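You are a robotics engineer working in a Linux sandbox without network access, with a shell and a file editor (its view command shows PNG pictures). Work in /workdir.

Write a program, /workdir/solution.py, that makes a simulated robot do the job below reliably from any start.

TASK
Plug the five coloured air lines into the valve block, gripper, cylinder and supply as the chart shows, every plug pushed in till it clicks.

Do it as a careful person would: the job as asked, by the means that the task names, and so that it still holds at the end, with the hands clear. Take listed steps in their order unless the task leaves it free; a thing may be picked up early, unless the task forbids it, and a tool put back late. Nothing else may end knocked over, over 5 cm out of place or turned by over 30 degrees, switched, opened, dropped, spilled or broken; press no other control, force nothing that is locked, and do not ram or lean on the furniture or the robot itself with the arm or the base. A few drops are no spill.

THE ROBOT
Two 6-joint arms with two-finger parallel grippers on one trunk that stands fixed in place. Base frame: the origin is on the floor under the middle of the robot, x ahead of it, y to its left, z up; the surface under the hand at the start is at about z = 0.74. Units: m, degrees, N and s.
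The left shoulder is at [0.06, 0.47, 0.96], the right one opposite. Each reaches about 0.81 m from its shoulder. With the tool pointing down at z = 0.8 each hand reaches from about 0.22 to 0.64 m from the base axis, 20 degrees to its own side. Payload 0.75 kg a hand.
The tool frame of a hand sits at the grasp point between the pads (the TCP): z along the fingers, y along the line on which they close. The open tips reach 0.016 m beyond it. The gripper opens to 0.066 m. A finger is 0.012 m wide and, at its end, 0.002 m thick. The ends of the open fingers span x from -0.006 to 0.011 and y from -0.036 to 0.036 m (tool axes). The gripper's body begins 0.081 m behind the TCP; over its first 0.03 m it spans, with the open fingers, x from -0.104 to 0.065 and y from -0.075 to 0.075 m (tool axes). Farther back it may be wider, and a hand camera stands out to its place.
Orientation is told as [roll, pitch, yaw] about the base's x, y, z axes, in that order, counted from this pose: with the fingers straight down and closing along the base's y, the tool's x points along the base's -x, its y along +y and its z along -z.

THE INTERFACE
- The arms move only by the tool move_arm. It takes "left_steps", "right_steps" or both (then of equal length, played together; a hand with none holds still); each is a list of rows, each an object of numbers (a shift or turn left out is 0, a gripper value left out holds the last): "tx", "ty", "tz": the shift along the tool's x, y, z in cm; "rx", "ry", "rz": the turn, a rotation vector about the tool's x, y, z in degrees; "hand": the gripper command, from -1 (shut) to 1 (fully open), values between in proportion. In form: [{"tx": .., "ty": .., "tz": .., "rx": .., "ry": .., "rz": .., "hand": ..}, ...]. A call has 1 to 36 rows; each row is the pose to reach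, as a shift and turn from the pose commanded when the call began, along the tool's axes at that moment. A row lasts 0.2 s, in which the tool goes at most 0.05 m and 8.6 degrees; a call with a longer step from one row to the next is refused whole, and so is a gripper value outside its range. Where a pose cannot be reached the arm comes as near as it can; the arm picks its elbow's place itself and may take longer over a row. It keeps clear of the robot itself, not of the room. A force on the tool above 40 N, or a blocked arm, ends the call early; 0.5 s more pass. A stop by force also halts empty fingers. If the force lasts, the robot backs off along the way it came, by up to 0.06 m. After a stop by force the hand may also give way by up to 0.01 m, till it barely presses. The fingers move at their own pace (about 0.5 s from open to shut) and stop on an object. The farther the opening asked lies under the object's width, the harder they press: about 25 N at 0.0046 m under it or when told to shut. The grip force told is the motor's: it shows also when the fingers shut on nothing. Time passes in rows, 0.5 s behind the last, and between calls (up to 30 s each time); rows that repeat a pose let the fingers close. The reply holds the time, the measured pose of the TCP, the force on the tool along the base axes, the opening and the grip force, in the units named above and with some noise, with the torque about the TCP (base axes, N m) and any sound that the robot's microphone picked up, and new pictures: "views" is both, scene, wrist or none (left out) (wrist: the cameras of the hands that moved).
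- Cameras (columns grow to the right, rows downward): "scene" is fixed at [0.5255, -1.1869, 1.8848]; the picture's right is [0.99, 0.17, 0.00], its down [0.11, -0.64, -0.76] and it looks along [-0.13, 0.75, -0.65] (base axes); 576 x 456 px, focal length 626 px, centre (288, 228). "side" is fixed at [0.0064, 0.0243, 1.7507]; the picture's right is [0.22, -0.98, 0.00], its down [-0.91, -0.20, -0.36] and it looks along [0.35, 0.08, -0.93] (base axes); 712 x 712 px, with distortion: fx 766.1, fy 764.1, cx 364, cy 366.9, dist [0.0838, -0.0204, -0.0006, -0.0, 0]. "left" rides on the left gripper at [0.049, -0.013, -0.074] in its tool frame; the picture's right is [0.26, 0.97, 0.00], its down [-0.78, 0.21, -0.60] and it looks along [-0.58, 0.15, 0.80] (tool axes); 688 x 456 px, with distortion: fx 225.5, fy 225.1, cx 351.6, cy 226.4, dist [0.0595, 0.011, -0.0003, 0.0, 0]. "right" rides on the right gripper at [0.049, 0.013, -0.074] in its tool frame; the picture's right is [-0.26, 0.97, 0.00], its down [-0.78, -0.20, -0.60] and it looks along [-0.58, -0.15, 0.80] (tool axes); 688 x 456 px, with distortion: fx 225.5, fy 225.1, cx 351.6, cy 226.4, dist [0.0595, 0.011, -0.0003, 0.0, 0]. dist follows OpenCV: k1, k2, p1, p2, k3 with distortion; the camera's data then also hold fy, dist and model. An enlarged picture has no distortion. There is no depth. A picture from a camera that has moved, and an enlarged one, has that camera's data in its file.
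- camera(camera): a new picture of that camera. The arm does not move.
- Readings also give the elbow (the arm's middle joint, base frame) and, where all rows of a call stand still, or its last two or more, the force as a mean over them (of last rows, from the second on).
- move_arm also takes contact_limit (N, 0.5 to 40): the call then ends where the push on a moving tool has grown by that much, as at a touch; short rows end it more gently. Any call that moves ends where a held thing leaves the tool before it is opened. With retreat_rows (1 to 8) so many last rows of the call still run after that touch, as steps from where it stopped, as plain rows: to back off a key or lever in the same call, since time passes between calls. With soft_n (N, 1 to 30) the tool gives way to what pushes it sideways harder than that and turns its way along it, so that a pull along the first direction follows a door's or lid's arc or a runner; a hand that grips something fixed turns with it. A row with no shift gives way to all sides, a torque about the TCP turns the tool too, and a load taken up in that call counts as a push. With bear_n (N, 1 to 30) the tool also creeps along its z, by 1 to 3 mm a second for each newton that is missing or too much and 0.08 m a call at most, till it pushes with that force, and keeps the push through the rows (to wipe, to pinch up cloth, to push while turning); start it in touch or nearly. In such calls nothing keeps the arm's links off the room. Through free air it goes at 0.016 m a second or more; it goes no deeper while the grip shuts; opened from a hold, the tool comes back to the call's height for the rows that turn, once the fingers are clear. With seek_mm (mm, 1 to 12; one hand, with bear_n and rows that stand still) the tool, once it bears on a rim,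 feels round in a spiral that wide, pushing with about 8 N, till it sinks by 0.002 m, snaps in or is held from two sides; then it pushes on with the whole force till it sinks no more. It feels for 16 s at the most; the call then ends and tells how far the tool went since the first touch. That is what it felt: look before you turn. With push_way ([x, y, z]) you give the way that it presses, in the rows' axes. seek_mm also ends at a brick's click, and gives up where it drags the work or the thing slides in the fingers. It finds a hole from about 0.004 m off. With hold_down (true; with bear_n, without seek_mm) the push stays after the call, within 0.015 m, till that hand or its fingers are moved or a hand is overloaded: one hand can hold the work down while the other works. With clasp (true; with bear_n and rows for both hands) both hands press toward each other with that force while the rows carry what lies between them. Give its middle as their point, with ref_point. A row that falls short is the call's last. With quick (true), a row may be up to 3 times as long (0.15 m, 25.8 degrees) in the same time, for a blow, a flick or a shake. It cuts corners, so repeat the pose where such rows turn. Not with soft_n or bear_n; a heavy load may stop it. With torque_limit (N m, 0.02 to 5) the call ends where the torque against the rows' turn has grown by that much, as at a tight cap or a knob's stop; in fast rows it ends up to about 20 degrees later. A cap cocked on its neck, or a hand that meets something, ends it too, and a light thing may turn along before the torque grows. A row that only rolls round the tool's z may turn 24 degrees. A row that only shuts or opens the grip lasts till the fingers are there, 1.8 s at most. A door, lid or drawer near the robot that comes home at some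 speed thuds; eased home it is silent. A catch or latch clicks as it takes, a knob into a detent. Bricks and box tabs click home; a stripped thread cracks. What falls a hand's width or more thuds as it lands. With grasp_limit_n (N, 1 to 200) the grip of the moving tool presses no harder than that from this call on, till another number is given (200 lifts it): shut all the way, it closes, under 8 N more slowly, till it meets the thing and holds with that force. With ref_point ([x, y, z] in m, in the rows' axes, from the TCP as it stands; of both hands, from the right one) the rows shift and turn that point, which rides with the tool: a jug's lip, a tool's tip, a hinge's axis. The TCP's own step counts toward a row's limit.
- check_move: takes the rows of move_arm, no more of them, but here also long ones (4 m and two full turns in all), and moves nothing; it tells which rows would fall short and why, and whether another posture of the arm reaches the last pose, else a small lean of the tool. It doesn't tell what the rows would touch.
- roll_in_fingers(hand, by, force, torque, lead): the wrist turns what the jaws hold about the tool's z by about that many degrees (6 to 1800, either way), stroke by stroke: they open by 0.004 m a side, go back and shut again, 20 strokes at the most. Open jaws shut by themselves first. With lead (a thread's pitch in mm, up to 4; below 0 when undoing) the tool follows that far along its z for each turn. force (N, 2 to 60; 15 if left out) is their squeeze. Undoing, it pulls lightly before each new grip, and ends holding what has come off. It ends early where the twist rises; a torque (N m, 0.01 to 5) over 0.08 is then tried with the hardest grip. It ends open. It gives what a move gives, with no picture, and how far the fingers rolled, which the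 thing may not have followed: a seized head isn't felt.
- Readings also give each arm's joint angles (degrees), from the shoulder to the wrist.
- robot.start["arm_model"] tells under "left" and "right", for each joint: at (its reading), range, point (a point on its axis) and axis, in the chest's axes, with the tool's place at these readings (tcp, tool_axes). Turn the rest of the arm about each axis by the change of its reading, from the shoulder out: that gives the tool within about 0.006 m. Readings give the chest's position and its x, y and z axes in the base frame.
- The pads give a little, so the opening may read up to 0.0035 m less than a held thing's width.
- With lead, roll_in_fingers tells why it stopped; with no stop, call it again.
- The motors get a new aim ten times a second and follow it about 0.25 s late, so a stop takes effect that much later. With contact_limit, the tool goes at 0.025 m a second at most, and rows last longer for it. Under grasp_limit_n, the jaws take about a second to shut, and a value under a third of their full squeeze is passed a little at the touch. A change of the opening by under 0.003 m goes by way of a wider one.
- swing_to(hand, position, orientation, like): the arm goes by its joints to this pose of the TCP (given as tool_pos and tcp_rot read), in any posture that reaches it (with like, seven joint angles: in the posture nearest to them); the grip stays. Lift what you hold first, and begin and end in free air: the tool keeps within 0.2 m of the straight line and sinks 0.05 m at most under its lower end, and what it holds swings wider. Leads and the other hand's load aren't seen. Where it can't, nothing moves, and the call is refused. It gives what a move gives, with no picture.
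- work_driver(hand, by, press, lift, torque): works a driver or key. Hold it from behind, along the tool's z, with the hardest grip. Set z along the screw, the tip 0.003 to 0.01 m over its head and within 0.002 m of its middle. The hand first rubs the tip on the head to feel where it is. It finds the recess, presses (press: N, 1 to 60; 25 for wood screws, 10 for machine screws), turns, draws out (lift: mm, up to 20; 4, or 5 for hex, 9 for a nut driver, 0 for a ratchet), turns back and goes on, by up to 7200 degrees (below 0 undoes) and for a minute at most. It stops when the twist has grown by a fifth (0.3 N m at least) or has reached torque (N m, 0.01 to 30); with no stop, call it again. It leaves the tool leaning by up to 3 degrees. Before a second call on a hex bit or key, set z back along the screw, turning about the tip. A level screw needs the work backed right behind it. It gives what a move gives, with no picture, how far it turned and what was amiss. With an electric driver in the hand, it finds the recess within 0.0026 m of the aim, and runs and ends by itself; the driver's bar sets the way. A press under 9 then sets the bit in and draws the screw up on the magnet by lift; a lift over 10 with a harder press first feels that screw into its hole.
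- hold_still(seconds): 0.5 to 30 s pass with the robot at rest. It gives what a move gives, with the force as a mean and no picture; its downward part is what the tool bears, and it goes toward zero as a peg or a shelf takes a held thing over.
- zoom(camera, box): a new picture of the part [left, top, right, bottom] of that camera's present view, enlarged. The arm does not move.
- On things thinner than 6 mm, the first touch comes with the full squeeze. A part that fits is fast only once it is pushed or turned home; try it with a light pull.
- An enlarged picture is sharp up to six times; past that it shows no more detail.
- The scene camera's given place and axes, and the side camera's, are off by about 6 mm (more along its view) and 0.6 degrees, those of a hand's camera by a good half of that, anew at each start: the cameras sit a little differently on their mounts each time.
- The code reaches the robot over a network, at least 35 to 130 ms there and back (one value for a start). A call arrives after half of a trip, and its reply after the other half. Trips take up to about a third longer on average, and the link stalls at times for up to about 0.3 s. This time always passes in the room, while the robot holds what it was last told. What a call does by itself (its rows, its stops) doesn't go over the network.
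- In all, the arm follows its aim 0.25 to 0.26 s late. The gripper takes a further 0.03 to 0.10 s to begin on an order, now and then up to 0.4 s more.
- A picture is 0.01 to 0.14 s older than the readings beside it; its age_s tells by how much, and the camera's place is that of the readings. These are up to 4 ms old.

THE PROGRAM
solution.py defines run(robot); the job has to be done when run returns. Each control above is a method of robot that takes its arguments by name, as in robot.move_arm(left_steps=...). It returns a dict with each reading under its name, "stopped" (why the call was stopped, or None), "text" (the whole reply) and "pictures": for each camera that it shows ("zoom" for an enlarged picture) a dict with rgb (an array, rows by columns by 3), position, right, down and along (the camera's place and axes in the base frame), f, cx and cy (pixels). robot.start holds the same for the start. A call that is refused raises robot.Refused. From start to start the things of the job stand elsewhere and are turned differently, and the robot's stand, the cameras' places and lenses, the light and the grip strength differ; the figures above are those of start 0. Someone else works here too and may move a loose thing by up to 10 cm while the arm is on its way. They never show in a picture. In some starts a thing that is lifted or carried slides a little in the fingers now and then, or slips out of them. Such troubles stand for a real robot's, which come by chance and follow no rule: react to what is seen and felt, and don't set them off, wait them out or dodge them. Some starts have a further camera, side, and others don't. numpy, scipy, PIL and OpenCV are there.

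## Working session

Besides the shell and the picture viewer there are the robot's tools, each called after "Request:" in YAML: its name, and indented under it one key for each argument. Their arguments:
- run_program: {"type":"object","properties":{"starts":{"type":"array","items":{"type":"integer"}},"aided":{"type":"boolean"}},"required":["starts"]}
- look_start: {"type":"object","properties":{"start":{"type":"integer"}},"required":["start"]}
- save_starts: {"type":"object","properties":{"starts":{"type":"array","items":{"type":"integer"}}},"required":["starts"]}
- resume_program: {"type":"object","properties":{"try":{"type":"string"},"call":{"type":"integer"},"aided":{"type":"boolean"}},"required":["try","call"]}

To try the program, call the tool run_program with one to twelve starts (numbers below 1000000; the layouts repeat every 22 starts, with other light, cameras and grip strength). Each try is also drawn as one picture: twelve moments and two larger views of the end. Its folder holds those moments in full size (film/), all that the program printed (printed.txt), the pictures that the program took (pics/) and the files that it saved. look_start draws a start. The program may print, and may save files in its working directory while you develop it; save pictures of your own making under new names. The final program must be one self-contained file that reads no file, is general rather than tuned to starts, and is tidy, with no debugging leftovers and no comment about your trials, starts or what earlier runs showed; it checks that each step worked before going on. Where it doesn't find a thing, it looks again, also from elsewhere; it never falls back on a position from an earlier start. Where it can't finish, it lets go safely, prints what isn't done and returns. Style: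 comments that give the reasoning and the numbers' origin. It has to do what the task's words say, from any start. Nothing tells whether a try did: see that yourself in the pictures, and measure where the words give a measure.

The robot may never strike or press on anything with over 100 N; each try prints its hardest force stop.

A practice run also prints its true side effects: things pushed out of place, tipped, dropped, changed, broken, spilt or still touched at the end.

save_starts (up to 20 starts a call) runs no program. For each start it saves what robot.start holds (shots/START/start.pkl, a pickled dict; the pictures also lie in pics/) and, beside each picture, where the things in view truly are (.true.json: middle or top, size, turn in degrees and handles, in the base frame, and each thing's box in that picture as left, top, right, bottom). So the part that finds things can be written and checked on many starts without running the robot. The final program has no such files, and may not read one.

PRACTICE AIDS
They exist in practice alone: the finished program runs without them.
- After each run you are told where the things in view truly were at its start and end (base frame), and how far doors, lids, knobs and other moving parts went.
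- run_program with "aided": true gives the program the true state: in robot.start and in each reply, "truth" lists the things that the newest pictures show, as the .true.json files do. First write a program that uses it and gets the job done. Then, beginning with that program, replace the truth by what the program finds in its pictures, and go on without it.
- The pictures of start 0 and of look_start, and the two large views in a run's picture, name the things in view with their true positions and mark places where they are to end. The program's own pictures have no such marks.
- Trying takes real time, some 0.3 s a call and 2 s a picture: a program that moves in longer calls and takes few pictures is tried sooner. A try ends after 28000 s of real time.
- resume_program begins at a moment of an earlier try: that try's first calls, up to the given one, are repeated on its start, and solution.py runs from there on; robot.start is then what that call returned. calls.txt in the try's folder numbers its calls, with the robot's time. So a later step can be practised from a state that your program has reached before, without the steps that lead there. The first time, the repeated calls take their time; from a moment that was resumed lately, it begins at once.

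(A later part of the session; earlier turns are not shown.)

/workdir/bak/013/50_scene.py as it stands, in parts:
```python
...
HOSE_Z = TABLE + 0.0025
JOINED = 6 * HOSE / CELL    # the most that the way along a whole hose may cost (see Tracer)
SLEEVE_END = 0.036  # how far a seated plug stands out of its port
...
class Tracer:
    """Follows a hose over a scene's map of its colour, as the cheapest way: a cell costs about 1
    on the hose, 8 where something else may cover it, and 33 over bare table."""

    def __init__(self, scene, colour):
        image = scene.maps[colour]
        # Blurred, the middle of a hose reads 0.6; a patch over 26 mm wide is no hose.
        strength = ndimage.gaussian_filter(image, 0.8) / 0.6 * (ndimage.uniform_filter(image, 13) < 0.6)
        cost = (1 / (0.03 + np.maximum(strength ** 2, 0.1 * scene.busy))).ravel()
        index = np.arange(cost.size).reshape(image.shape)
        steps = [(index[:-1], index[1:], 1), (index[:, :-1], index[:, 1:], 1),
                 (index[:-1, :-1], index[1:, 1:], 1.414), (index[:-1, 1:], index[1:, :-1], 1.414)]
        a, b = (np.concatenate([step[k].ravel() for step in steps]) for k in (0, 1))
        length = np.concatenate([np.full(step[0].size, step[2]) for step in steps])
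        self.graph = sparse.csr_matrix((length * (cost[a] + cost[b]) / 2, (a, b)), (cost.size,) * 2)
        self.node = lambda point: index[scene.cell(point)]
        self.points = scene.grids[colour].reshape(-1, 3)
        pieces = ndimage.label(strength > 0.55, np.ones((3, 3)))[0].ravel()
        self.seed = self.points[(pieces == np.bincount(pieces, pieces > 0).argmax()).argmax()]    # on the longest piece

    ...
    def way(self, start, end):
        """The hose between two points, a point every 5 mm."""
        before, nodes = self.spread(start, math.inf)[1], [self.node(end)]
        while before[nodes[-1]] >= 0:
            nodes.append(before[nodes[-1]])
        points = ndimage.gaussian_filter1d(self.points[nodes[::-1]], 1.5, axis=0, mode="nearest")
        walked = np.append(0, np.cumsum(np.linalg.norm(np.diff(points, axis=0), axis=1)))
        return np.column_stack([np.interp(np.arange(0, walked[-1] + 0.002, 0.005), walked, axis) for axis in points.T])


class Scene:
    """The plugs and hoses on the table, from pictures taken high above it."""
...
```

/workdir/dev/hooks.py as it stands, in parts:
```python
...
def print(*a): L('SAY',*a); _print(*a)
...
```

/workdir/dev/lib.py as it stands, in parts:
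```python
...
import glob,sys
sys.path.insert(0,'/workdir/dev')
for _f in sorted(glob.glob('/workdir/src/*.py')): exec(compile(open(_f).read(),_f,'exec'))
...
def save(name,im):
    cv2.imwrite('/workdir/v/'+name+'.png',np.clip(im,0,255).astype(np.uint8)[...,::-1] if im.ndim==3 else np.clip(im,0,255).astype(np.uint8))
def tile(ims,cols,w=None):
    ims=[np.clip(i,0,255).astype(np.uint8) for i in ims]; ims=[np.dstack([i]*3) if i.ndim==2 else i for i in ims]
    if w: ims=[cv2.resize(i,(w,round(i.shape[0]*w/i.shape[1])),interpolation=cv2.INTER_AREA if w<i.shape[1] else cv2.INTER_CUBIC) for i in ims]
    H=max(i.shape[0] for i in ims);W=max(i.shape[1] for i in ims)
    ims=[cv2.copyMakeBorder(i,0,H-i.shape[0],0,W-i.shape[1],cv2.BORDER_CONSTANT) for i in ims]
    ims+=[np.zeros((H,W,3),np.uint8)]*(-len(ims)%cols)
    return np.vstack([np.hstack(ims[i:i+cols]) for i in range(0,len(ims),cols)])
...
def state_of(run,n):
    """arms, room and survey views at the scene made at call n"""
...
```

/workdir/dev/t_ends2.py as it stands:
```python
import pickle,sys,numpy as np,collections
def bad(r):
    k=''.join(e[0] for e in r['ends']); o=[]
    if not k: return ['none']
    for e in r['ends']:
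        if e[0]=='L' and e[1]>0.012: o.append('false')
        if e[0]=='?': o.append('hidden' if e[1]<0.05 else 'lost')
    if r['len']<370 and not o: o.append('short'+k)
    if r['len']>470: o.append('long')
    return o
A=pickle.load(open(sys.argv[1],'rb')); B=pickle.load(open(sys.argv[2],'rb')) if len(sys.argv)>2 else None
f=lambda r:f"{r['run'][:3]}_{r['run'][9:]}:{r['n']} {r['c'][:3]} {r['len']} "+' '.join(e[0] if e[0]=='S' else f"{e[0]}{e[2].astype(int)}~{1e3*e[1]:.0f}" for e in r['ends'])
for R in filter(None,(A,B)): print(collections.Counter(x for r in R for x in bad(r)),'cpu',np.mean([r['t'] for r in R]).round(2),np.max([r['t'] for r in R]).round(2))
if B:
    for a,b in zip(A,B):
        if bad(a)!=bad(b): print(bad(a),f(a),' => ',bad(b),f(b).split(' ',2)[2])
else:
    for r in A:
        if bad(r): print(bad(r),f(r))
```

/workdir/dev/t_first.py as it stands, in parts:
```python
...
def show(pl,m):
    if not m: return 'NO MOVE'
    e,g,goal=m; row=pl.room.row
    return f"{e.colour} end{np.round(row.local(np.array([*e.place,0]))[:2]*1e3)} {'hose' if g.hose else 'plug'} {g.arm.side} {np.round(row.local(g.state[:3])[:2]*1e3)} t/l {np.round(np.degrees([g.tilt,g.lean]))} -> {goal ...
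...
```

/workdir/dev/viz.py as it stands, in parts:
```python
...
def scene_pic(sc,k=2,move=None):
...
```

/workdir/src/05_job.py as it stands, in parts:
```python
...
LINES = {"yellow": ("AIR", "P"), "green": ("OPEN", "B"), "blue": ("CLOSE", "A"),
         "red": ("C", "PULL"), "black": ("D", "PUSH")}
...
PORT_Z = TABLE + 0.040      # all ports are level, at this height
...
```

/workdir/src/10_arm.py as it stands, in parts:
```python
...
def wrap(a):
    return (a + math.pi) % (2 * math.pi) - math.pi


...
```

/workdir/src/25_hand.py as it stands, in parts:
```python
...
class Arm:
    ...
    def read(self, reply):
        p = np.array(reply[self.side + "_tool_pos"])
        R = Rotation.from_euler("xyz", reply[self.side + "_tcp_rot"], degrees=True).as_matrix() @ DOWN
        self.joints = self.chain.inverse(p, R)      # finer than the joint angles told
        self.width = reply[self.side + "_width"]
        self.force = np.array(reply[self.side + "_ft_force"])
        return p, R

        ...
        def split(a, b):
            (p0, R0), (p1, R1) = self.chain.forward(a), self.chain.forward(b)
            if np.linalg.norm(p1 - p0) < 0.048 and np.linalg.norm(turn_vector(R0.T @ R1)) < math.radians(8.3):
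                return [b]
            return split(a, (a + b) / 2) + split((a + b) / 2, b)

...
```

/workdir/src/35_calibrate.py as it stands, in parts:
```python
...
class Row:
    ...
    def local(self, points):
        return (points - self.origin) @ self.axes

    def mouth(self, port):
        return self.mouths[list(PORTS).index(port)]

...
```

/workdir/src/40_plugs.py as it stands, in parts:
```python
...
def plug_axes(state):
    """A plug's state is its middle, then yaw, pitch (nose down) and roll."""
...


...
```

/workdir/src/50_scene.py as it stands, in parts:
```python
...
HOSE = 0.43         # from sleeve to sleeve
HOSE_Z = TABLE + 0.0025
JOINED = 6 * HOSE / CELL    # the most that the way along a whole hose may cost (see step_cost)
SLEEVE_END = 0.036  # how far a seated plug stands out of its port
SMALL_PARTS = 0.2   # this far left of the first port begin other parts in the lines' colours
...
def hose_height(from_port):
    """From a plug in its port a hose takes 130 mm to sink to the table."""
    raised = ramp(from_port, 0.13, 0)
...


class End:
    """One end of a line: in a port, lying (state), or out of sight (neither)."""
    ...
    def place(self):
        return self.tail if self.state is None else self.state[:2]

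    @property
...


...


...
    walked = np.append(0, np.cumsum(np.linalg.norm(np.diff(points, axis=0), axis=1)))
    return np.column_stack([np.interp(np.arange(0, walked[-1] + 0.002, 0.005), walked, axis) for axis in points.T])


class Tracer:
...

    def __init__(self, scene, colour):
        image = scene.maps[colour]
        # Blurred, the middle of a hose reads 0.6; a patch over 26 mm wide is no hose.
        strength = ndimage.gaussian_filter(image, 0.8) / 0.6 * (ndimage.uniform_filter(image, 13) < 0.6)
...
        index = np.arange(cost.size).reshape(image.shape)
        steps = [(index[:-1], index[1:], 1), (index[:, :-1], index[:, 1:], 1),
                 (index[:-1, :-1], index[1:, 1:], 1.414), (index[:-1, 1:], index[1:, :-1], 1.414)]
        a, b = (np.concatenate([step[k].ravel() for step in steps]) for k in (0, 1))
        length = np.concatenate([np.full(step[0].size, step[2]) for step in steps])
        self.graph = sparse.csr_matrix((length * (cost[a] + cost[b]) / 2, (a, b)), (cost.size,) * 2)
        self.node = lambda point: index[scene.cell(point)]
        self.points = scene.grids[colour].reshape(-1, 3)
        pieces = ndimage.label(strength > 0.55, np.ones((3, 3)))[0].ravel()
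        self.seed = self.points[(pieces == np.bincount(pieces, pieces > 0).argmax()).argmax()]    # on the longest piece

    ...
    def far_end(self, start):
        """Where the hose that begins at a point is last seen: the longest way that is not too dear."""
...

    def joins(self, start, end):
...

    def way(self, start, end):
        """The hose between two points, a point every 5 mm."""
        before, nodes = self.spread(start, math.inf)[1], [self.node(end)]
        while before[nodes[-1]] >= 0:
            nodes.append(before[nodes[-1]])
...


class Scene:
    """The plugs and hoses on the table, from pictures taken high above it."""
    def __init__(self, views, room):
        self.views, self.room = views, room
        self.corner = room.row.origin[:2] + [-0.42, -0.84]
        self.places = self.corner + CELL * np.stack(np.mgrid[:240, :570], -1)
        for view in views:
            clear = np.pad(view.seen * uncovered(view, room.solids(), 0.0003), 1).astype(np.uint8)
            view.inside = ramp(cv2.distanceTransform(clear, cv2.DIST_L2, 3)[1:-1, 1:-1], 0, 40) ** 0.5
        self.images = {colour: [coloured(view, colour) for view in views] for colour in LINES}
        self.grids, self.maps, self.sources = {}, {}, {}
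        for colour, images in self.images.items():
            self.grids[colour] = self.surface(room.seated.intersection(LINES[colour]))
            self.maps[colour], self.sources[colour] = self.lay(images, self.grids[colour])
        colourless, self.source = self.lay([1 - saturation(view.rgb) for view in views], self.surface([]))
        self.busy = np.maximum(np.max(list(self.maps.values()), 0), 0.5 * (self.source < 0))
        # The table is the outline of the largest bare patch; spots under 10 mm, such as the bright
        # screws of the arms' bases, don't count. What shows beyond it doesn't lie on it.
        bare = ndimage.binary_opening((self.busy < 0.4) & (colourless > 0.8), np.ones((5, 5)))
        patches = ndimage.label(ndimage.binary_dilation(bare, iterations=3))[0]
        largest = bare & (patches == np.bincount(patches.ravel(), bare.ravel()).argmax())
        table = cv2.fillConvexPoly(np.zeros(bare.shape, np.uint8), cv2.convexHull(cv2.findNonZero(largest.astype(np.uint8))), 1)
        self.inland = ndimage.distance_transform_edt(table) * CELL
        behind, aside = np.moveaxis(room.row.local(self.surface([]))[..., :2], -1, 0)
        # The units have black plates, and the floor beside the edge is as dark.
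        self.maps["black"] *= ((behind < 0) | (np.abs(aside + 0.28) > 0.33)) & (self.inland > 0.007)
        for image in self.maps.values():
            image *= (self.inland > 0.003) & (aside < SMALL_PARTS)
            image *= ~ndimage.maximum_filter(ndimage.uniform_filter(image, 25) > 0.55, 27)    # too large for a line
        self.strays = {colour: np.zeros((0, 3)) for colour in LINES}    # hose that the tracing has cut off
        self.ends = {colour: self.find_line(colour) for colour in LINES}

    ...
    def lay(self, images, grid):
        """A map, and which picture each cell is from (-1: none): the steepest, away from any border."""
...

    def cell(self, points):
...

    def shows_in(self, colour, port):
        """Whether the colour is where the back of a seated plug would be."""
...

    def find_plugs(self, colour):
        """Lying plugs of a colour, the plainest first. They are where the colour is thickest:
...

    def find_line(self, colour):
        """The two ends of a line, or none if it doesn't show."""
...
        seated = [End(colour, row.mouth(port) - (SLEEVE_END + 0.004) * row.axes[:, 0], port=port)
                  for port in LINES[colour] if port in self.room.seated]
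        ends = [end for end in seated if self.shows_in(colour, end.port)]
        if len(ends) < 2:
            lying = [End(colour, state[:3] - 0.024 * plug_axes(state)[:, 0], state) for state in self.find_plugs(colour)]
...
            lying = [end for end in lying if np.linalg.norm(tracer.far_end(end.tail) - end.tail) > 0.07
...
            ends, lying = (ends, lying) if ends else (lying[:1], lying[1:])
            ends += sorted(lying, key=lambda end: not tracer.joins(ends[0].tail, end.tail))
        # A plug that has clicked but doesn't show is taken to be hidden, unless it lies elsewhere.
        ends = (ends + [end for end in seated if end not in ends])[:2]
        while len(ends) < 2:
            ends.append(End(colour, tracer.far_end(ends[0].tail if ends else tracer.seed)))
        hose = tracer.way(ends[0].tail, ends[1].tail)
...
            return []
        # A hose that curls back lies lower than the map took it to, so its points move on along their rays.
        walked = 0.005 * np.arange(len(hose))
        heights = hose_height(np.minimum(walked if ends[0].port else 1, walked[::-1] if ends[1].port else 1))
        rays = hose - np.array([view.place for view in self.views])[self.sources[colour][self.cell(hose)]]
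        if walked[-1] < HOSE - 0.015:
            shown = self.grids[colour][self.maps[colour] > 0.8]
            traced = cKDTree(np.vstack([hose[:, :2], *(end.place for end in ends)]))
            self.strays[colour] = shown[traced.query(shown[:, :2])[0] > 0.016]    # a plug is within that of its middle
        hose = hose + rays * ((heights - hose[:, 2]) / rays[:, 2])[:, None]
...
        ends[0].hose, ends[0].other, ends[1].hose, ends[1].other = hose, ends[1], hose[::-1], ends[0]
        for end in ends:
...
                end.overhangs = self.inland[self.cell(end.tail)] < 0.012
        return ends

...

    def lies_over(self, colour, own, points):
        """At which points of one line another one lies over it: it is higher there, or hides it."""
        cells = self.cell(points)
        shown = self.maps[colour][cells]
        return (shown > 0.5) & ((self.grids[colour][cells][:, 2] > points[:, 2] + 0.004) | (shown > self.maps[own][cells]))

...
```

```bash
cd /workdir && python3 - <<'E'
import sys
sys.path.insert(0,'/workdir/dev'); from ed import sub
s=open('src/50_scene.py').read()
a=s.index("    def find_line(self, colour):"); b=s.index("    def lies_over(")
new='''    def find_line(self, colour):
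        """The two ends of a line, or none if it doesn't show."""
        row, tracer, lying = self.room.row, Tracer(self, colour), []
        seated = [End(colour, row.mouth(port) - (SLEEVE_END + 0.004) * row.axes[:, 0], port=port)
                  for port in LINES[colour] if port in self.room.seated]
        ends = [end for end in seated if self.shows_in(colour, end.port)]
        if len(ends) < 2:
            lying = [End(colour, state[:3] - 0.024 * plug_axes(state)[:, 0], state) for state in self.find_plugs(colour)]
            # A stray part may have the same colour, but it has no hose. At the units' foot none need show.
            lying = [end for end in lying if np.linalg.norm(tracer.far_end(end.tail) - end.tail) > 0.07
                     or np.linalg.norm(row.mouths[:, :2] - end.place, axis=1).min() < 0.06]
            ends, lying = (ends, lying) if ends else (lying[:1], lying[1:])
            ends += sorted(lying, key=lambda end: not tracer.joins(ends[0].tail, end.tail))
        # A plug that has clicked but doesn't show is taken to be hidden, unless it lies elsewhere.
        ends = (ends + [end for end in seated if end not in ends])[:2]
        while len(ends) < 2:
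            ends.append(End(colour, tracer.far_end(ends[0].tail if ends else tracer.seed)))
        hose = tracer.way(ends[0].tail, ends[1].tail)
        if len(hose) < 30 and ends[0].hidden:    # no plug, and a third of a hose at most
            return []
        # A hose that curls back lies lower than the map took it to, so its points move on along their rays.
        walked = 0.005 * np.arange(len(hose))
        heights = hose_height(np.minimum(walked if ends[0].port else 1, walked[::-1] if ends[1].port else 1))
        rays = hose - np.array([view.place for view in self.views])[self.sources[colour][self.cell(hose)]]
        if walked[-1] < HOSE - 0.015:
            shown = self.grids[colour][self.maps[colour] > 0.8]
            traced = cKDTree(np.vstack([hose[:, :2], *(end.place for end in ends)]))
            self.strays[colour] = shown[traced.query(shown[:, :2])[0] > 0.016]    # a plug is within that of its middle
        hose = hose + rays * ((heights - hose[:, 2]) / rays[:, 2])[:, None]
        if walked[-1] < HOSE - 0.06 and len(self.strays[colour]) > 20 and not ends[0].hidden and not ends[1].port:
            hose, ends[1] = self.follow(ends[0], lying)
            self.strays[colour] = np.zeros((0, 3))
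        ends[0].hose, ends[0].other, ends[1].hose, ends[1].other = hose, ends[1], hose[::-1], ends[0]
        for end in ends:
            if end.hidden:
                end.tail, end.missing = end.hose[0, :2], max(HOSE - 0.005 * (len(hose) - 1), 0)
                end.overhangs = self.inland[self.cell(end.tail)] < 0.012
        return ends

    def follow(self, start, lying):
        """The hose from one end on, and its other end: one of the lying plugs, or where it is last seen.

        The cheapest way cuts off a loop. So here it is followed in steps of 10 mm, at the tracer's
        costs, keeping the 1000 best ways that bend no tighter than it can (15 mm radius)."""
        height = lambda walked: hose_height(walked if start.port else 1)
        bends, ways, costs = np.radians([0, 7, -7, 15, -15, 25, -25, 37, -37]), np.array([[[*start.tail, height(0), 1]]]), 0
        headings = np.array([math.pi + (self.room.row.yaw if start.port else start.state[3])])
        for walked in np.arange(0.01, HOSE + 0.005, 0.01):
            ways, headings = np.repeat(ways, len(bends), 0), (headings[:, None] + bends).ravel()
            points = ways[:, -1, :3] + 0.01 * np.column_stack([np.cos(headings), np.sin(headings), 0 * headings])
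            points[:, 2] = height(walked)
            shown = self.lay(self.images[start.colour], points)[0] * (self.inland[self.cell(points)] > 0.003)
            shown *= np.linalg.norm(ways[:, :-3, :2] - points[:, None, :2], axis=2).min(1, initial=1) > 0.007    # each piece once
            costs = np.add.outer(costs, 12 * bends ** 2).ravel() + step_cost(shown, self.busy[self.cell(points)])
            order = np.argsort(costs)
            alike = np.round(np.column_stack([points[:, :2] / 0.003, wrap(headings) / 0.2]))[order]
            best = order[np.sort(np.unique(alike, axis=0, return_index=True)[1])[:1000]]
            ways, headings, costs = np.hstack([ways, np.column_stack([points, shown])[:, None]])[best], headings[best], costs[best]
        for end in lying:
            apart = np.linalg.norm(ways[:, -4:, :2] - end.tail, axis=2)
            k = (costs + 2000 * apart.min(1)).argmin()
            if apart[k].min() < 0.03 and costs[k] < costs[0] + 60:
                return evened(np.vstack([ways[k, :apart[k].argmin() - 4, :3], [*end.tail, HOSE_Z]]), 0.3), end
        hose = evened(ways[0, :max(np.flatnonzero(ways[0, :, 3] > 0.5)[-1], 1) + 1, :3], 0.3)
        return hose, End(start.colour, hose[-1])

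'''
open('src/50_scene.py','w').write(s[:a]+new+s[b:])
sub('50_scene','''        return self.tail if self.state is None else self.state[:2]

''','''        return self.tail if self.state is None else self.state[:2]

    @property
    def hidden(self):
        return self.state is None and not self.port


def step_cost(shown, busy):
    """Of a step along a hose: about 1 where it shows, 8 where something may cover it, and 33 over bare table."""
    return 1 / (0.03 + np.maximum(shown ** 2, 0.1 * busy))


def evened(points, blur):
    """A way smoothed over so many of its points, with a point every 5 mm."""
    points = ndimage.gaussian_filter1d(points, blur, axis=0, mode="nearest")
    walked = np.append(0, np.cumsum(np.linalg.norm(np.diff(points, axis=0), axis=1)))
    return np.column_stack([np.interp(np.arange(0, walked[-1] + 0.002, 0.005), walked, axis) for axis in points.T])

''')
sub('50_scene','''    """Follows a hose over a scene's map of its colour, as the cheapest way: a cell costs about 1
    on the hose, 8 where something else may cover it, and 33 over bare table."""''','''    """Finds a hose as the cheapest way over a scene's map of its colour."""''')
sub('50_scene',"cost = (1 / (0.03 + np.maximum(strength ** 2, 0.1 * scene.busy))).ravel()","cost = step_cost(strength, scene.busy).ravel()")
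sub('50_scene','''        points = ndimage.gaussian_filter1d(self.points[nodes[::-1]], 1.5, axis=0, mode="nearest")
        walked = np.append(0, np.cumsum(np.linalg.norm(np.diff(points, axis=0), axis=1)))
        return np.column_stack([np.interp(np.arange(0, walked[-1] + 0.002, 0.005), walked, axis) for axis in points.T])


class Scene''','''        return evened(self.points[nodes[::-1]], 1.5)


class Scene''')
sub('50_scene',"(see Tracer)","(see step_cost)")
E
cd dev; cat > t_sc.py <<'E'
"""t_sc.py out run:n,n .. : crop of the scene maps"""
from lib import *
import time
ims=[]
for a in sys.argv[2:]:
    run,ns=a.split(':'); run=run.replace('_','_start')
    for n in map(int,ns.split(',')):
        arms,room,views=state_of(run,n); t=time.time(); sc=Scene(views,room); t=time.time()-t
        im=np.ascontiguousarray(scene_pic(sc,2)[20:340,220:900].astype(np.uint8))
        txt=' '.join(f"{c[:3]}:{''.join('S' if e.port else 'L' if e.state is not None else '?' for e in E)}{len(E[0].hose)*5 if E else 0}" for c,E in sc.ends.items())
        cv2.putText(im,f'{run[9:]}:{n} {txt}',(4,16),0,0.5,(255,0,255),1); ims.append(im); print(run,n,txt,f'{t:.1f}s')
save(sys.argv[1],tile(ims,3))
E
python3 t_sc.py a 035_238:82,111,241,269,404 035_233:246,306,367,430,528 033_143:199 033_133:245
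```

```text
035_start238 82 yel:LL430 gre:SL415 blu:LL430 red:LL430 bla:LL435 2.1s
035_start238 111 yel:SL425 gre:SL430 blu:LL430 red:LL430 bla:LL435 2.1s
035_start238 241 yel:SS430 gre:SL425 blu:SS440 red:LL430 bla:SL435 1.9s
035_start238 269 yel:SS430 gre:SL420 blu:SS440 red:LL430 bla:SL430 1.9s
035_start238 404 yel:SS430 gre:SL430 blu:SS440 red:SS430 bla:SS430 1.8s
035_start233 246 yel:LL435 gre:SS430 blu:SS435 red:LL435 bla:L?435 2.1s
035_start233 306 yel:SS430 gre:SS435 blu:SS435 red:LL430 bla:LL380 1.3s
035_start233 367 yel:SS430 gre:SS430 blu:SS435 red:LL435 bla:SL435 1.9s
035_start233 430 yel:SS430 gre:SS435 blu:SS435 red:SS430 bla:SL465 1.8s
035_start233 528 yel:SS430 gre:SS430 blu:SS430 red:SS430 bla:S?340 1.9s
033_start143 199 yel:SL425 gre:SS285 blu:SS430 red:LL430 bla:LL430 2.1s
033_start133 245 yel:SS430 gre:SS430 blu:SL300 red:LL435 bla:LL435 1.7s
```

View /workdir/v/a.png

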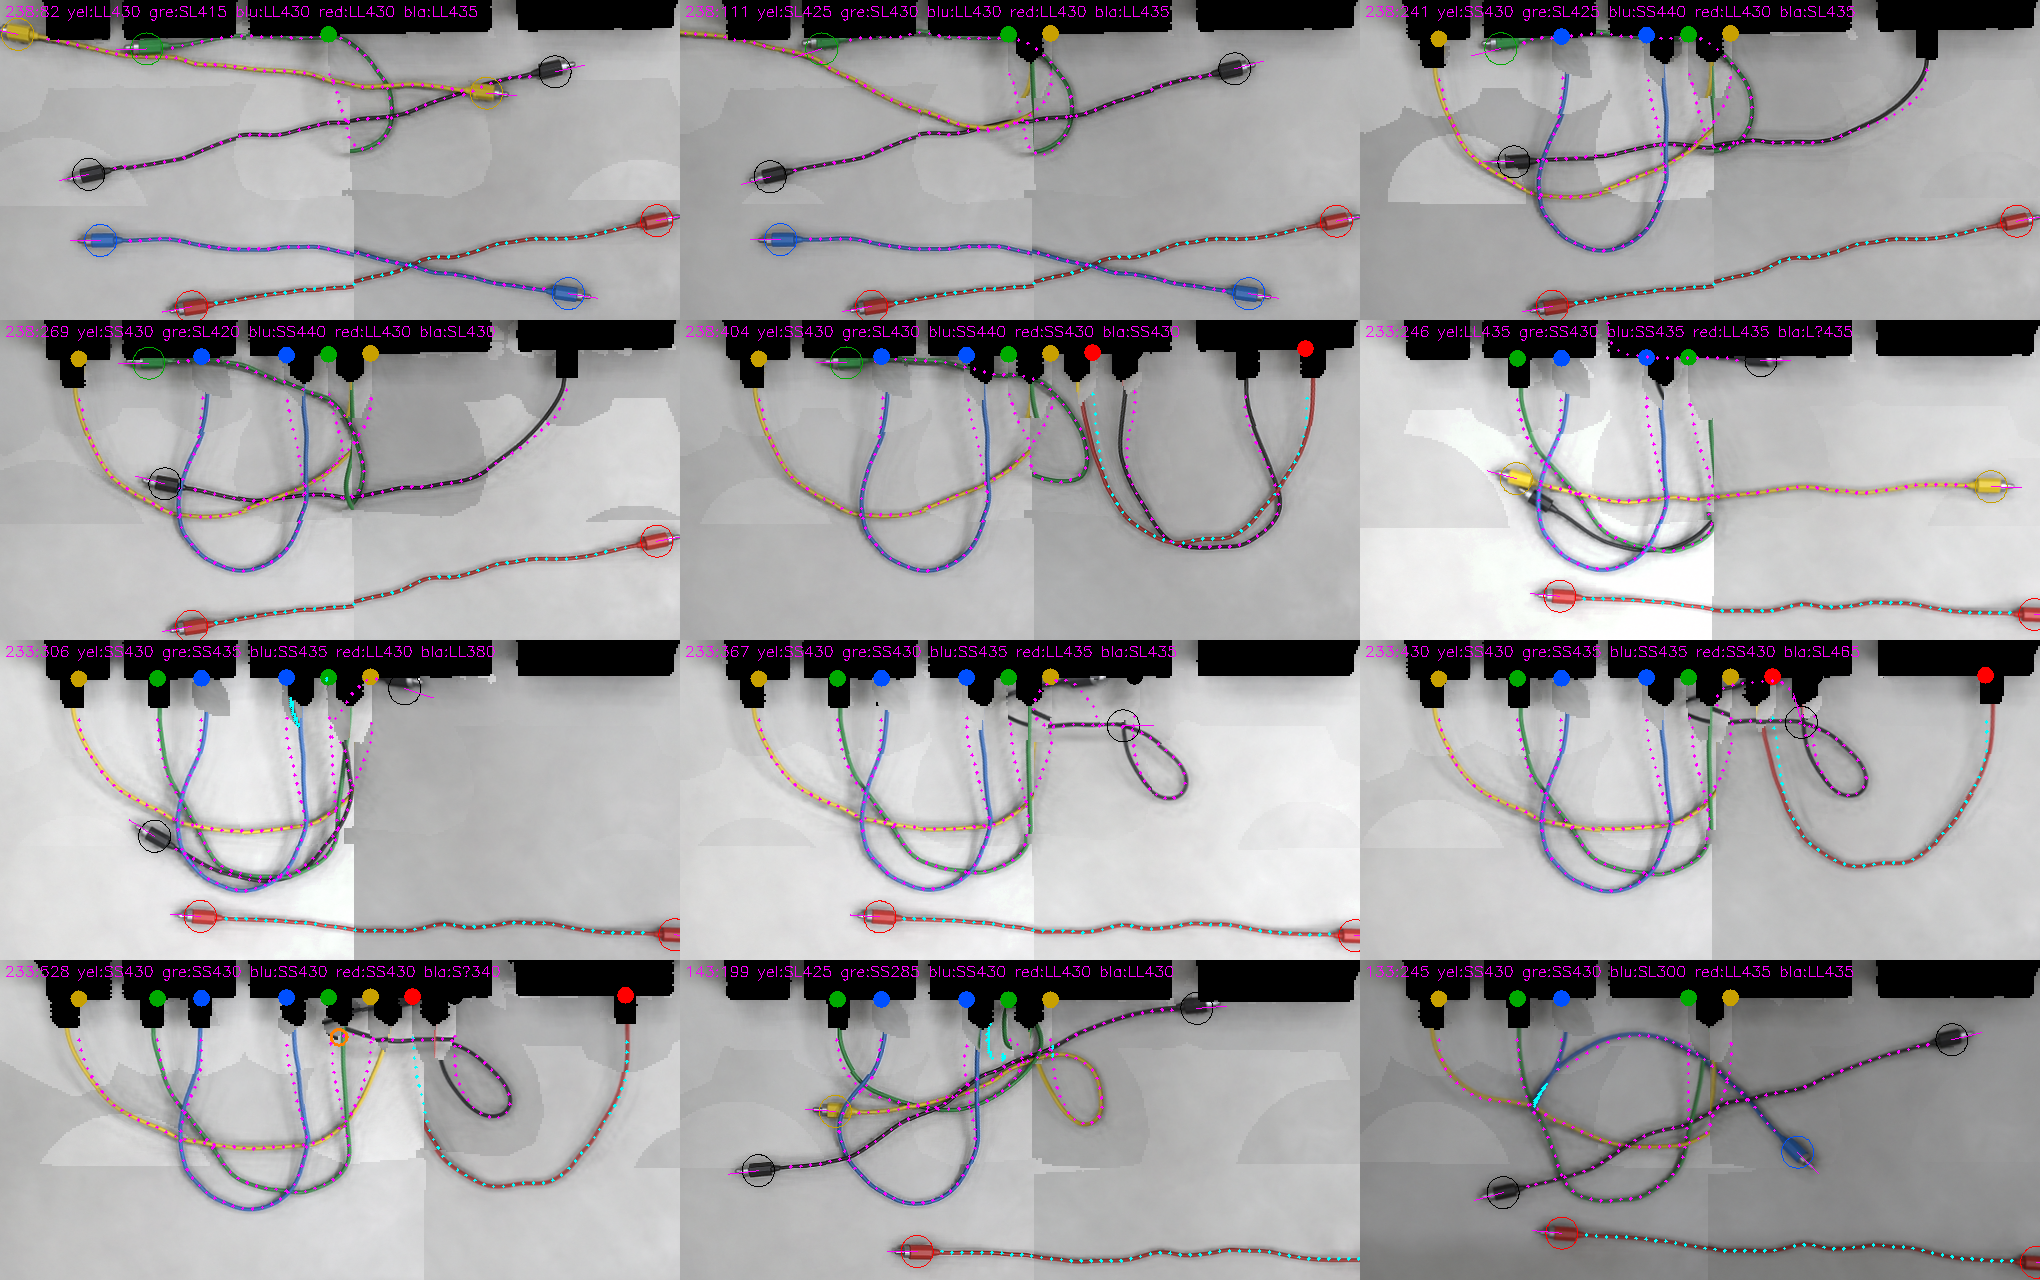

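```bash
cd /workdir && python3 - <<'E'
import sys
sys.path.insert(0,'/workdir/dev'); from ed import sub
s=open('src/50_scene.py').read()
a=s.index("        hose = tracer.way(ends[0].tail, ends[1].tail)"); b=s.index("    def lies_over(")
new='''        hose = tracer.way(ends[0].tail, ends[1].tail)
        length = lambda: 0.005 * (len(hose) - 1)
        if length() < HOSE / 3 and ends[0].hidden:    # no plug, and too little hose
            return []
        if length() < HOSE - 0.06 and ends[0].port and not ends[1].port:
            hose, ends[1] = self.follow(ends[0], lying)
        else:
            if length() < HOSE - 0.015:
                shown = self.grids[colour][self.maps[colour] > 0.8]
                traced = cKDTree(np.vstack([hose[:, :2], *(end.place for end in ends)]))
                self.strays[colour] = shown[traced.query(shown[:, :2])[0] > 0.016]    # a plug is within that of its middle
            # A hose that curls back lies lower than the map took it to, so its points move on along their rays.
            walked = np.linspace(0, length(), len(hose))
            heights = hose_height(np.minimum(walked if ends[0].port else 1, walked[::-1] if ends[1].port else 1))
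            rays = hose - np.array([view.place for view in self.views])[self.sources[colour][self.cell(hose)]]
            hose = hose + rays * ((heights - hose[:, 2]) / rays[:, 2])[:, None]
        ends[0].hose, ends[0].other, ends[1].hose, ends[1].other = hose, ends[1], hose[::-1], ends[0]
        for end in ends:
            if end.hidden:
                end.tail, end.missing = end.hose[0, :2], max(HOSE - length(), 0)
                end.overhangs = self.inland[self.cell(end.tail)] < 0.012
        return ends

    def follow(self, seated, lying):
        """The hose from a seated plug on, and its other end: one of the lying plugs, or where it is last seen.

        The cheapest way cuts off a loop. So here the hose is followed in steps of 10 mm, and the 1000
        best ways are kept that bend no tighter than it can (15 mm radius) and use no piece twice."""
        colour, row, bends = seated.colour, self.room.row, np.radians([0, 7, -7, 15, -15, 25, -25, 37, -37])
        ways = np.array([[[*seated.tail, PORT_Z, row.yaw + math.pi, 0]]])    # for each step: point, heading, cost so far
        for walked in np.arange(0.01, HOSE + 0.005, 0.01):
            turns, ways = np.tile(bends, len(ways)), np.repeat(ways, len(bends), 0)
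            yaws = ways[:, -1, 3] + turns
            points = ways[:, -1, :3] + 0.01 * np.column_stack([np.cos(yaws), np.sin(yaws), 0 * yaws])
            points[:, 2], cells = hose_height(walked), self.cell(points)
            new = np.linalg.norm(ways[:, :-3, :2] - points[:, None, :2], axis=2).min(1, initial=1) > 0.007
            shown = self.lay(self.images[colour], points)[0] * self.allowed[colour][cells] * new
            costs = ways[:, -1, 4] + 12 * turns ** 2 + step_cost(shown, self.busy[cells] * (row.local(points)[:, 0] < 0.005))
            order = np.argsort(costs)
            alike = np.round(np.column_stack([points[:, :2] / 0.003, wrap(yaws) / 0.2]))[order]
            best = order[np.sort(np.unique(alike, axis=0, return_index=True)[1])[:1000]]
            ways = np.hstack([ways, np.column_stack([points, yaws, costs])[:, None]])[best]
        # A way ends at a plug if one of its last steps comes to that plug's tail from behind.
        last, options = ways[:, -4:], []
        for end in lying:
            misses = np.linalg.norm(last[..., :2] - end.tail, axis=2) + 0.02 * np.abs(wrap(last[..., 3] - end.state[3]))
            k = (ways[:, -1, 4] + 2000 * misses.min(1)).argmin()
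            options.append((ways[k, -1, 4] + 2000 * misses[k].min(), ways[k, :misses[k].argmin() - 4, :3], end))
        cost, way, end = min(options, key=lambda option: option[0], default=(math.inf, None, None))
        if cost < ways[0, -1, 4] + 80:
            return evened(np.vstack([way, [*end.tail, HOSE_Z]]), 0.3), end
        hose = evened(ways[0, :max((np.arange(ways.shape[1]) - 0.2 * ways[0, :, 4]).argmax(), 1) + 1, :3], 0.3)
        return hose, End(colour, hose[-1])

'''
open('src/50_scene.py','w').write(s[:a]+new+s[b:])
sub('50_scene','''        # The units have black plates, and the floor beside the edge is as dark.
        self.maps["black"] *= ((behind < 0) | (np.abs(aside + 0.28) > 0.33)) & (self.inland > 0.007)
        for image in self.maps.values():
            image *= (self.inland > 0.003) & (aside < SMALL_PARTS)
''','''        self.allowed = {colour: (self.inland > 0.003) & (aside < SMALL_PARTS) for colour in LINES}
        # The units have black plates, and the floor beside the edge is as dark.
        self.allowed["black"] &= ((behind < 0) | (np.abs(aside + 0.28) > 0.33)) & (self.inland > 0.007)
        for colour, image in self.maps.items():
            image *= self.allowed[colour]
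''')
E
cd dev; python3 t_sc.py a 035_238:111,269,404 035_233:246,367,398,430,528,560 033_143:225 033_133:245 033_148:257
```

```text
035_start238 111 yel:SL425 gre:SL430 blu:LL430 red:LL430 bla:LL435 2.6s
035_start238 269 yel:SS430 gre:SL420 blu:SS440 red:LL430 bla:SL430 2.3s
035_start238 404 yel:SS430 gre:SL430 blu:SS440 red:SS430 bla:SS430 2.1s
035_start233 246 yel:LL435 gre:SS430 blu:SS435 red:LL435 bla:LL350 1.6s
035_start233 367 yel:SS430 gre:SS430 blu:SS435 red:LL435 bla:SL420 2.3s
035_start233 398 yel:SS430 gre:SS430 blu:SS430 red:SL430 bla:SL410 2.2s
035_start233 430 yel:SS430 gre:SS435 blu:SS435 red:SS430 bla:S?310 2.3s
035_start233 528 yel:SS430 gre:SS430 blu:SS430 red:SS430 bla:S?320 2.2s
035_start233 560 yel:SS430 gre:SS430 blu:SS430 red:SS430 bla:S?300 2.5s
033_start143 225 yel:SL420 gre:SS290 blu:SS430 red:LL430 bla:LL430 3.0s
033_start133 245 yel:SS430 gre:SS430 blu:S?15 red:LL435 bla:LL435 3.1s
033_start148 257 yel:S?55 gre:SS425 blu:SS430 red:LL435 bla:LL435 2.5s
```

View /workdir/v/a.png

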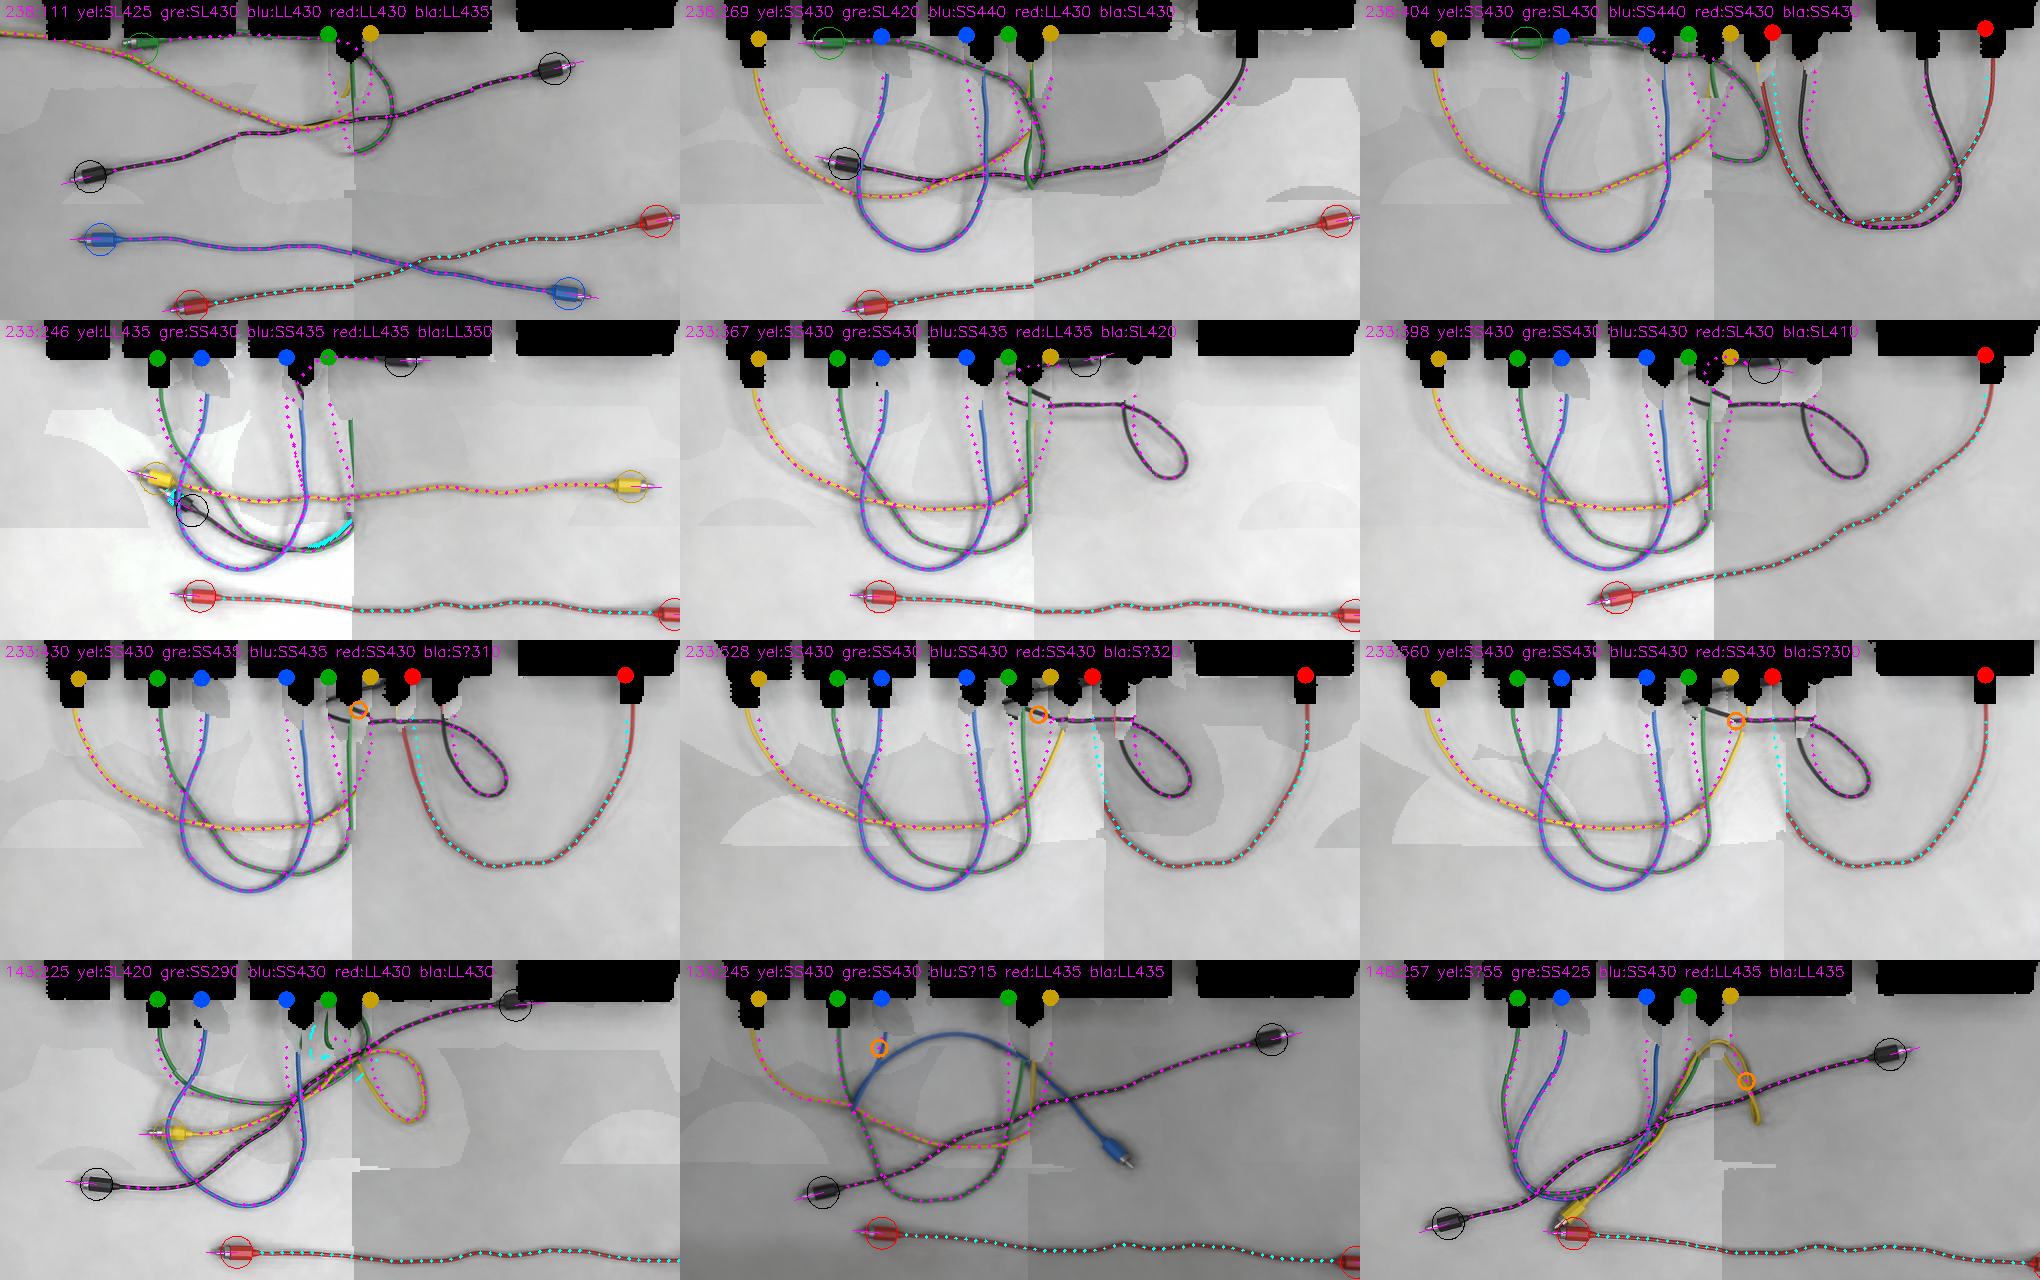

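```bash
cd /workdir && python3 - <<'E'
import sys
sys.path.insert(0,'/workdir/dev'); from ed import sub
s=open('src/50_scene.py').read()
a=s.index("        hose = tracer.way(ends[0].tail, ends[1].tail)"); b=s.index("        ends[0].hose, ends[0].other")
new='''        hose = self.lowered(colour, tracer.way(ends[0].tail, ends[1].tail), ends)
        length = lambda points: 0.005 * (len(points) - 1)
        if length(hose) < HOSE / 3 and ends[0].hidden:    # no plug, and too little hose
            return []
        if length(hose) < HOSE - 0.06 and ends[0].port and not ends[1].port:
            looped, end = self.follow(ends[0], lying)
            if length(looped) > length(hose) + 0.06:    # else the loop stands upright and is seen on edge
                hose, ends[1] = looped, end
        if length(hose) < HOSE - 0.015:
            shown = self.grids[colour][self.maps[colour] > 0.8]
            traced = cKDTree(np.vstack([hose[:, :2], *(end.place for end in ends)]))
            self.strays[colour] = shown[traced.query(shown[:, :2])[0] > 0.016]    # a plug is within that of its middle
'''
open('src/50_scene.py','w').write(s[:a]+new+s[b:])
sub('50_scene',"max(HOSE - length(), 0)","max(HOSE - length(hose), 0)")
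sub('50_scene','''    def follow(self, seated, lying):''','''    def lowered(self, colour, hose, ends):
        """A hose that curls back lies lower than the map took it to, so its points move on along their rays."""
        walked = 0.005 * np.arange(len(hose))
        heights = hose_height(np.minimum(walked if ends[0].port else 1, walked[::-1] if ends[1].port else 1))
        rays = hose - np.array([view.place for view in self.views])[self.sources[colour][self.cell(hose)]]
        return hose + rays * ((heights - hose[:, 2]) / rays[:, 2])[:, None]

    def follow(self, seated, lying):''')
E
cd dev; sed -i "s/e\[1\]>0.012: o.append('false')/e[1]>0.02: o.append('false')/" t_ends2.py
export OMP_NUM_THREADS=1 OPENBLAS_NUM_THREADS=1; time timeout 570 python3 t_ends.py /tmp/ends_b.pkl '035_*' '033_*' && python3 t_ends2.py /tmp/ends_a.pkl /tmp/ends_b.pkl | cut -c1-170 | head -60
```

```text
353 scenes
Counter({'shortSS': 55, 'shortSL': 16, 'false': 14, 'lost': 8, 'hidden': 4, 'long': 1}) cpu 1.27 1.72
Counter({'shortSS': 55, 'lost': 11, 'shortSL': 4, 'hidden': 4, 'shortLL': 1, 'long': 1}) cpu 1.37 2.15
['shortSL'] 033_143:199 yel 235 S L[-112  -77]~9  =>  [] 425 S L[-112  -77]~9
['shortSL'] 033_143:225 yel 235 S L[-135  -91]~8  =>  [] 420 S L[-135  -91]~8
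['lost'] 035_233:246 bla 155 L[-152 -112]~15 ?[-166 -270]~168  =>  ['shortLL'] 350 L[  -4 -322]~5 L[-152 -112]~15
['lost'] 035_233:278 bla 180 L[-150  -92]~2 ?[-161 -265]~164  =>  [] 375 L[-150  -92]~2 L[ -14 -326]~5
['lost'] 035_233:306 bla 285 L[-158  -74]~4 ?[ -65 -264]~84  =>  [] 380 L[-158  -74]~4 L[ -12 -326]~3
['false'] 035_233:367 bla 65 S L[ -49 -364]~34  =>  [] 420 S L[  -4 -326]~4
['shortSL'] 035_233:398 bla 95 S L[ -11 -325]~4  =>  [] 410 S L[ -11 -325]~4
['false'] 035_233:430 bla 35 S L[ -46 -362]~31  =>  ['lost'] 310 S ?[ -33 -279]~54
['false'] 035_233:444 bla 35 S L[ -46 -364]~31  =>  ['lost'] 310 S ?[ -34 -279]~55
['false'] 035_233:453 bla 30 S L[ -45 -368]~29  =>  ['lost'] 330 S ?[ -37 -258]~75
['false'] 035_233:466 bla 35 S L[ -45 -362]~30  =>  ['lost'] 310 S ?[ -34 -282]~52
['false'] 035_233:475 bla 30 S L[ -45 -368]~28  =>  ['lost'] 330 S ?[ -42 -265]~71
['hidden'] 035_233:484 bla 190 S ?[ -58 -387]~41  =>  ['lost'] 320 S ?[ -32 -270]~63
['false'] 035_233:510 bla 30 S L[ -44 -363]~29  =>  ['lost'] 310 S ?[ -36 -282]~53
['false'] 035_233:519 bla 35 S L[ -42 -371]~25  =>  ['lost'] 330 S ?[ -38 -267]~68
['false'] 035_233:528 bla 185 S L[ -50 -395]~37  =>  ['lost'] 320 S ?[ -38 -279]~57
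['false'] 035_233:542 bla 30 S L[ -44 -364]~29  =>  ['hidden'] 290 S ?[ -44 -296]~47
['false'] 035_233:551 bla 35 S L[ -43 -372]~26  =>  ['lost'] 330 S ?[ -38 -267]~68
['false'] 035_233:569 bla 35 S L[ -42 -367]~26  =>  ['lost'] 330 S ?[ -39 -261]~74
['shortSL'] 035_238:82 gre 180 S L[-11 -67]~10  =>  [] 415 S L[-11 -67]~10
['lost'] 035_238:111 gre 175 S ?[ -57 -310]~67  =>  [] 430 S L[-11 -63]~15
['lost'] 035_238:144 gre 180 S ?[ -48 -305]~56  =>  [] 425 S L[ -9 -64]~12
['lost'] 035_238:174 gre 175 S ?[ -56 -308]~64  =>  [] 420 S L[ -9 -64]~12
['lost'] 035_238:212 gre 185 S ?[ -46 -301]~53  =>  [] 420 S L[ -9 -64]~12
['lost'] 035_238:241 gre 180 S ?[ -50 -307]~60  =>  [] 425 S L[-11 -62]~15
['false'] 035_238:269 gre 60 S L[ -59 -265]~45  =>  [] 420 S L[ -6 -70]~10
['false'] 035_238:282 gre 55 S L[ -59 -265]~45  =>  [] 420 S L[ -6 -70]~10
['shortSL'] 035_238:309 gre 150 S L[ -5 -89]~8  =>  [] 430 S L[ -5 -89]~8
['shortSL'] 035_238:339 gre 150 S L[ -8 -87]~10  =>  [] 430 S L[ -8 -87]~10
['shortSL'] 035_238:370 gre 155 S L[-10 -87]~12  =>  [] 430 S L[-10 -87]~12
['shortSL'] 035_238:404 gre 150 S L[ -6 -87]~9  =>  [] 430 S L[ -6 -87]~9
['shortSL'] 035_238:413 gre 160 S L[-10 -87]~12  =>  [] 430 S L[-10 -87]~12
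['shortSL'] 035_238:422 gre 155 S L[ -5 -85]~10  =>  [] 425 S L[ -5 -85]~10
['shortSL'] 035_238:431 gre 160 S L[-11 -89]~12  =>  [] 430 S L[-11 -89]~12
['shortSL'] 035_283:159 gre 290 S L[-101 -354]~4  =>  [] 415 S L[-101 -354]~4
real	4m43.958s
user	9m14.822s
sys	0m3.336s
```

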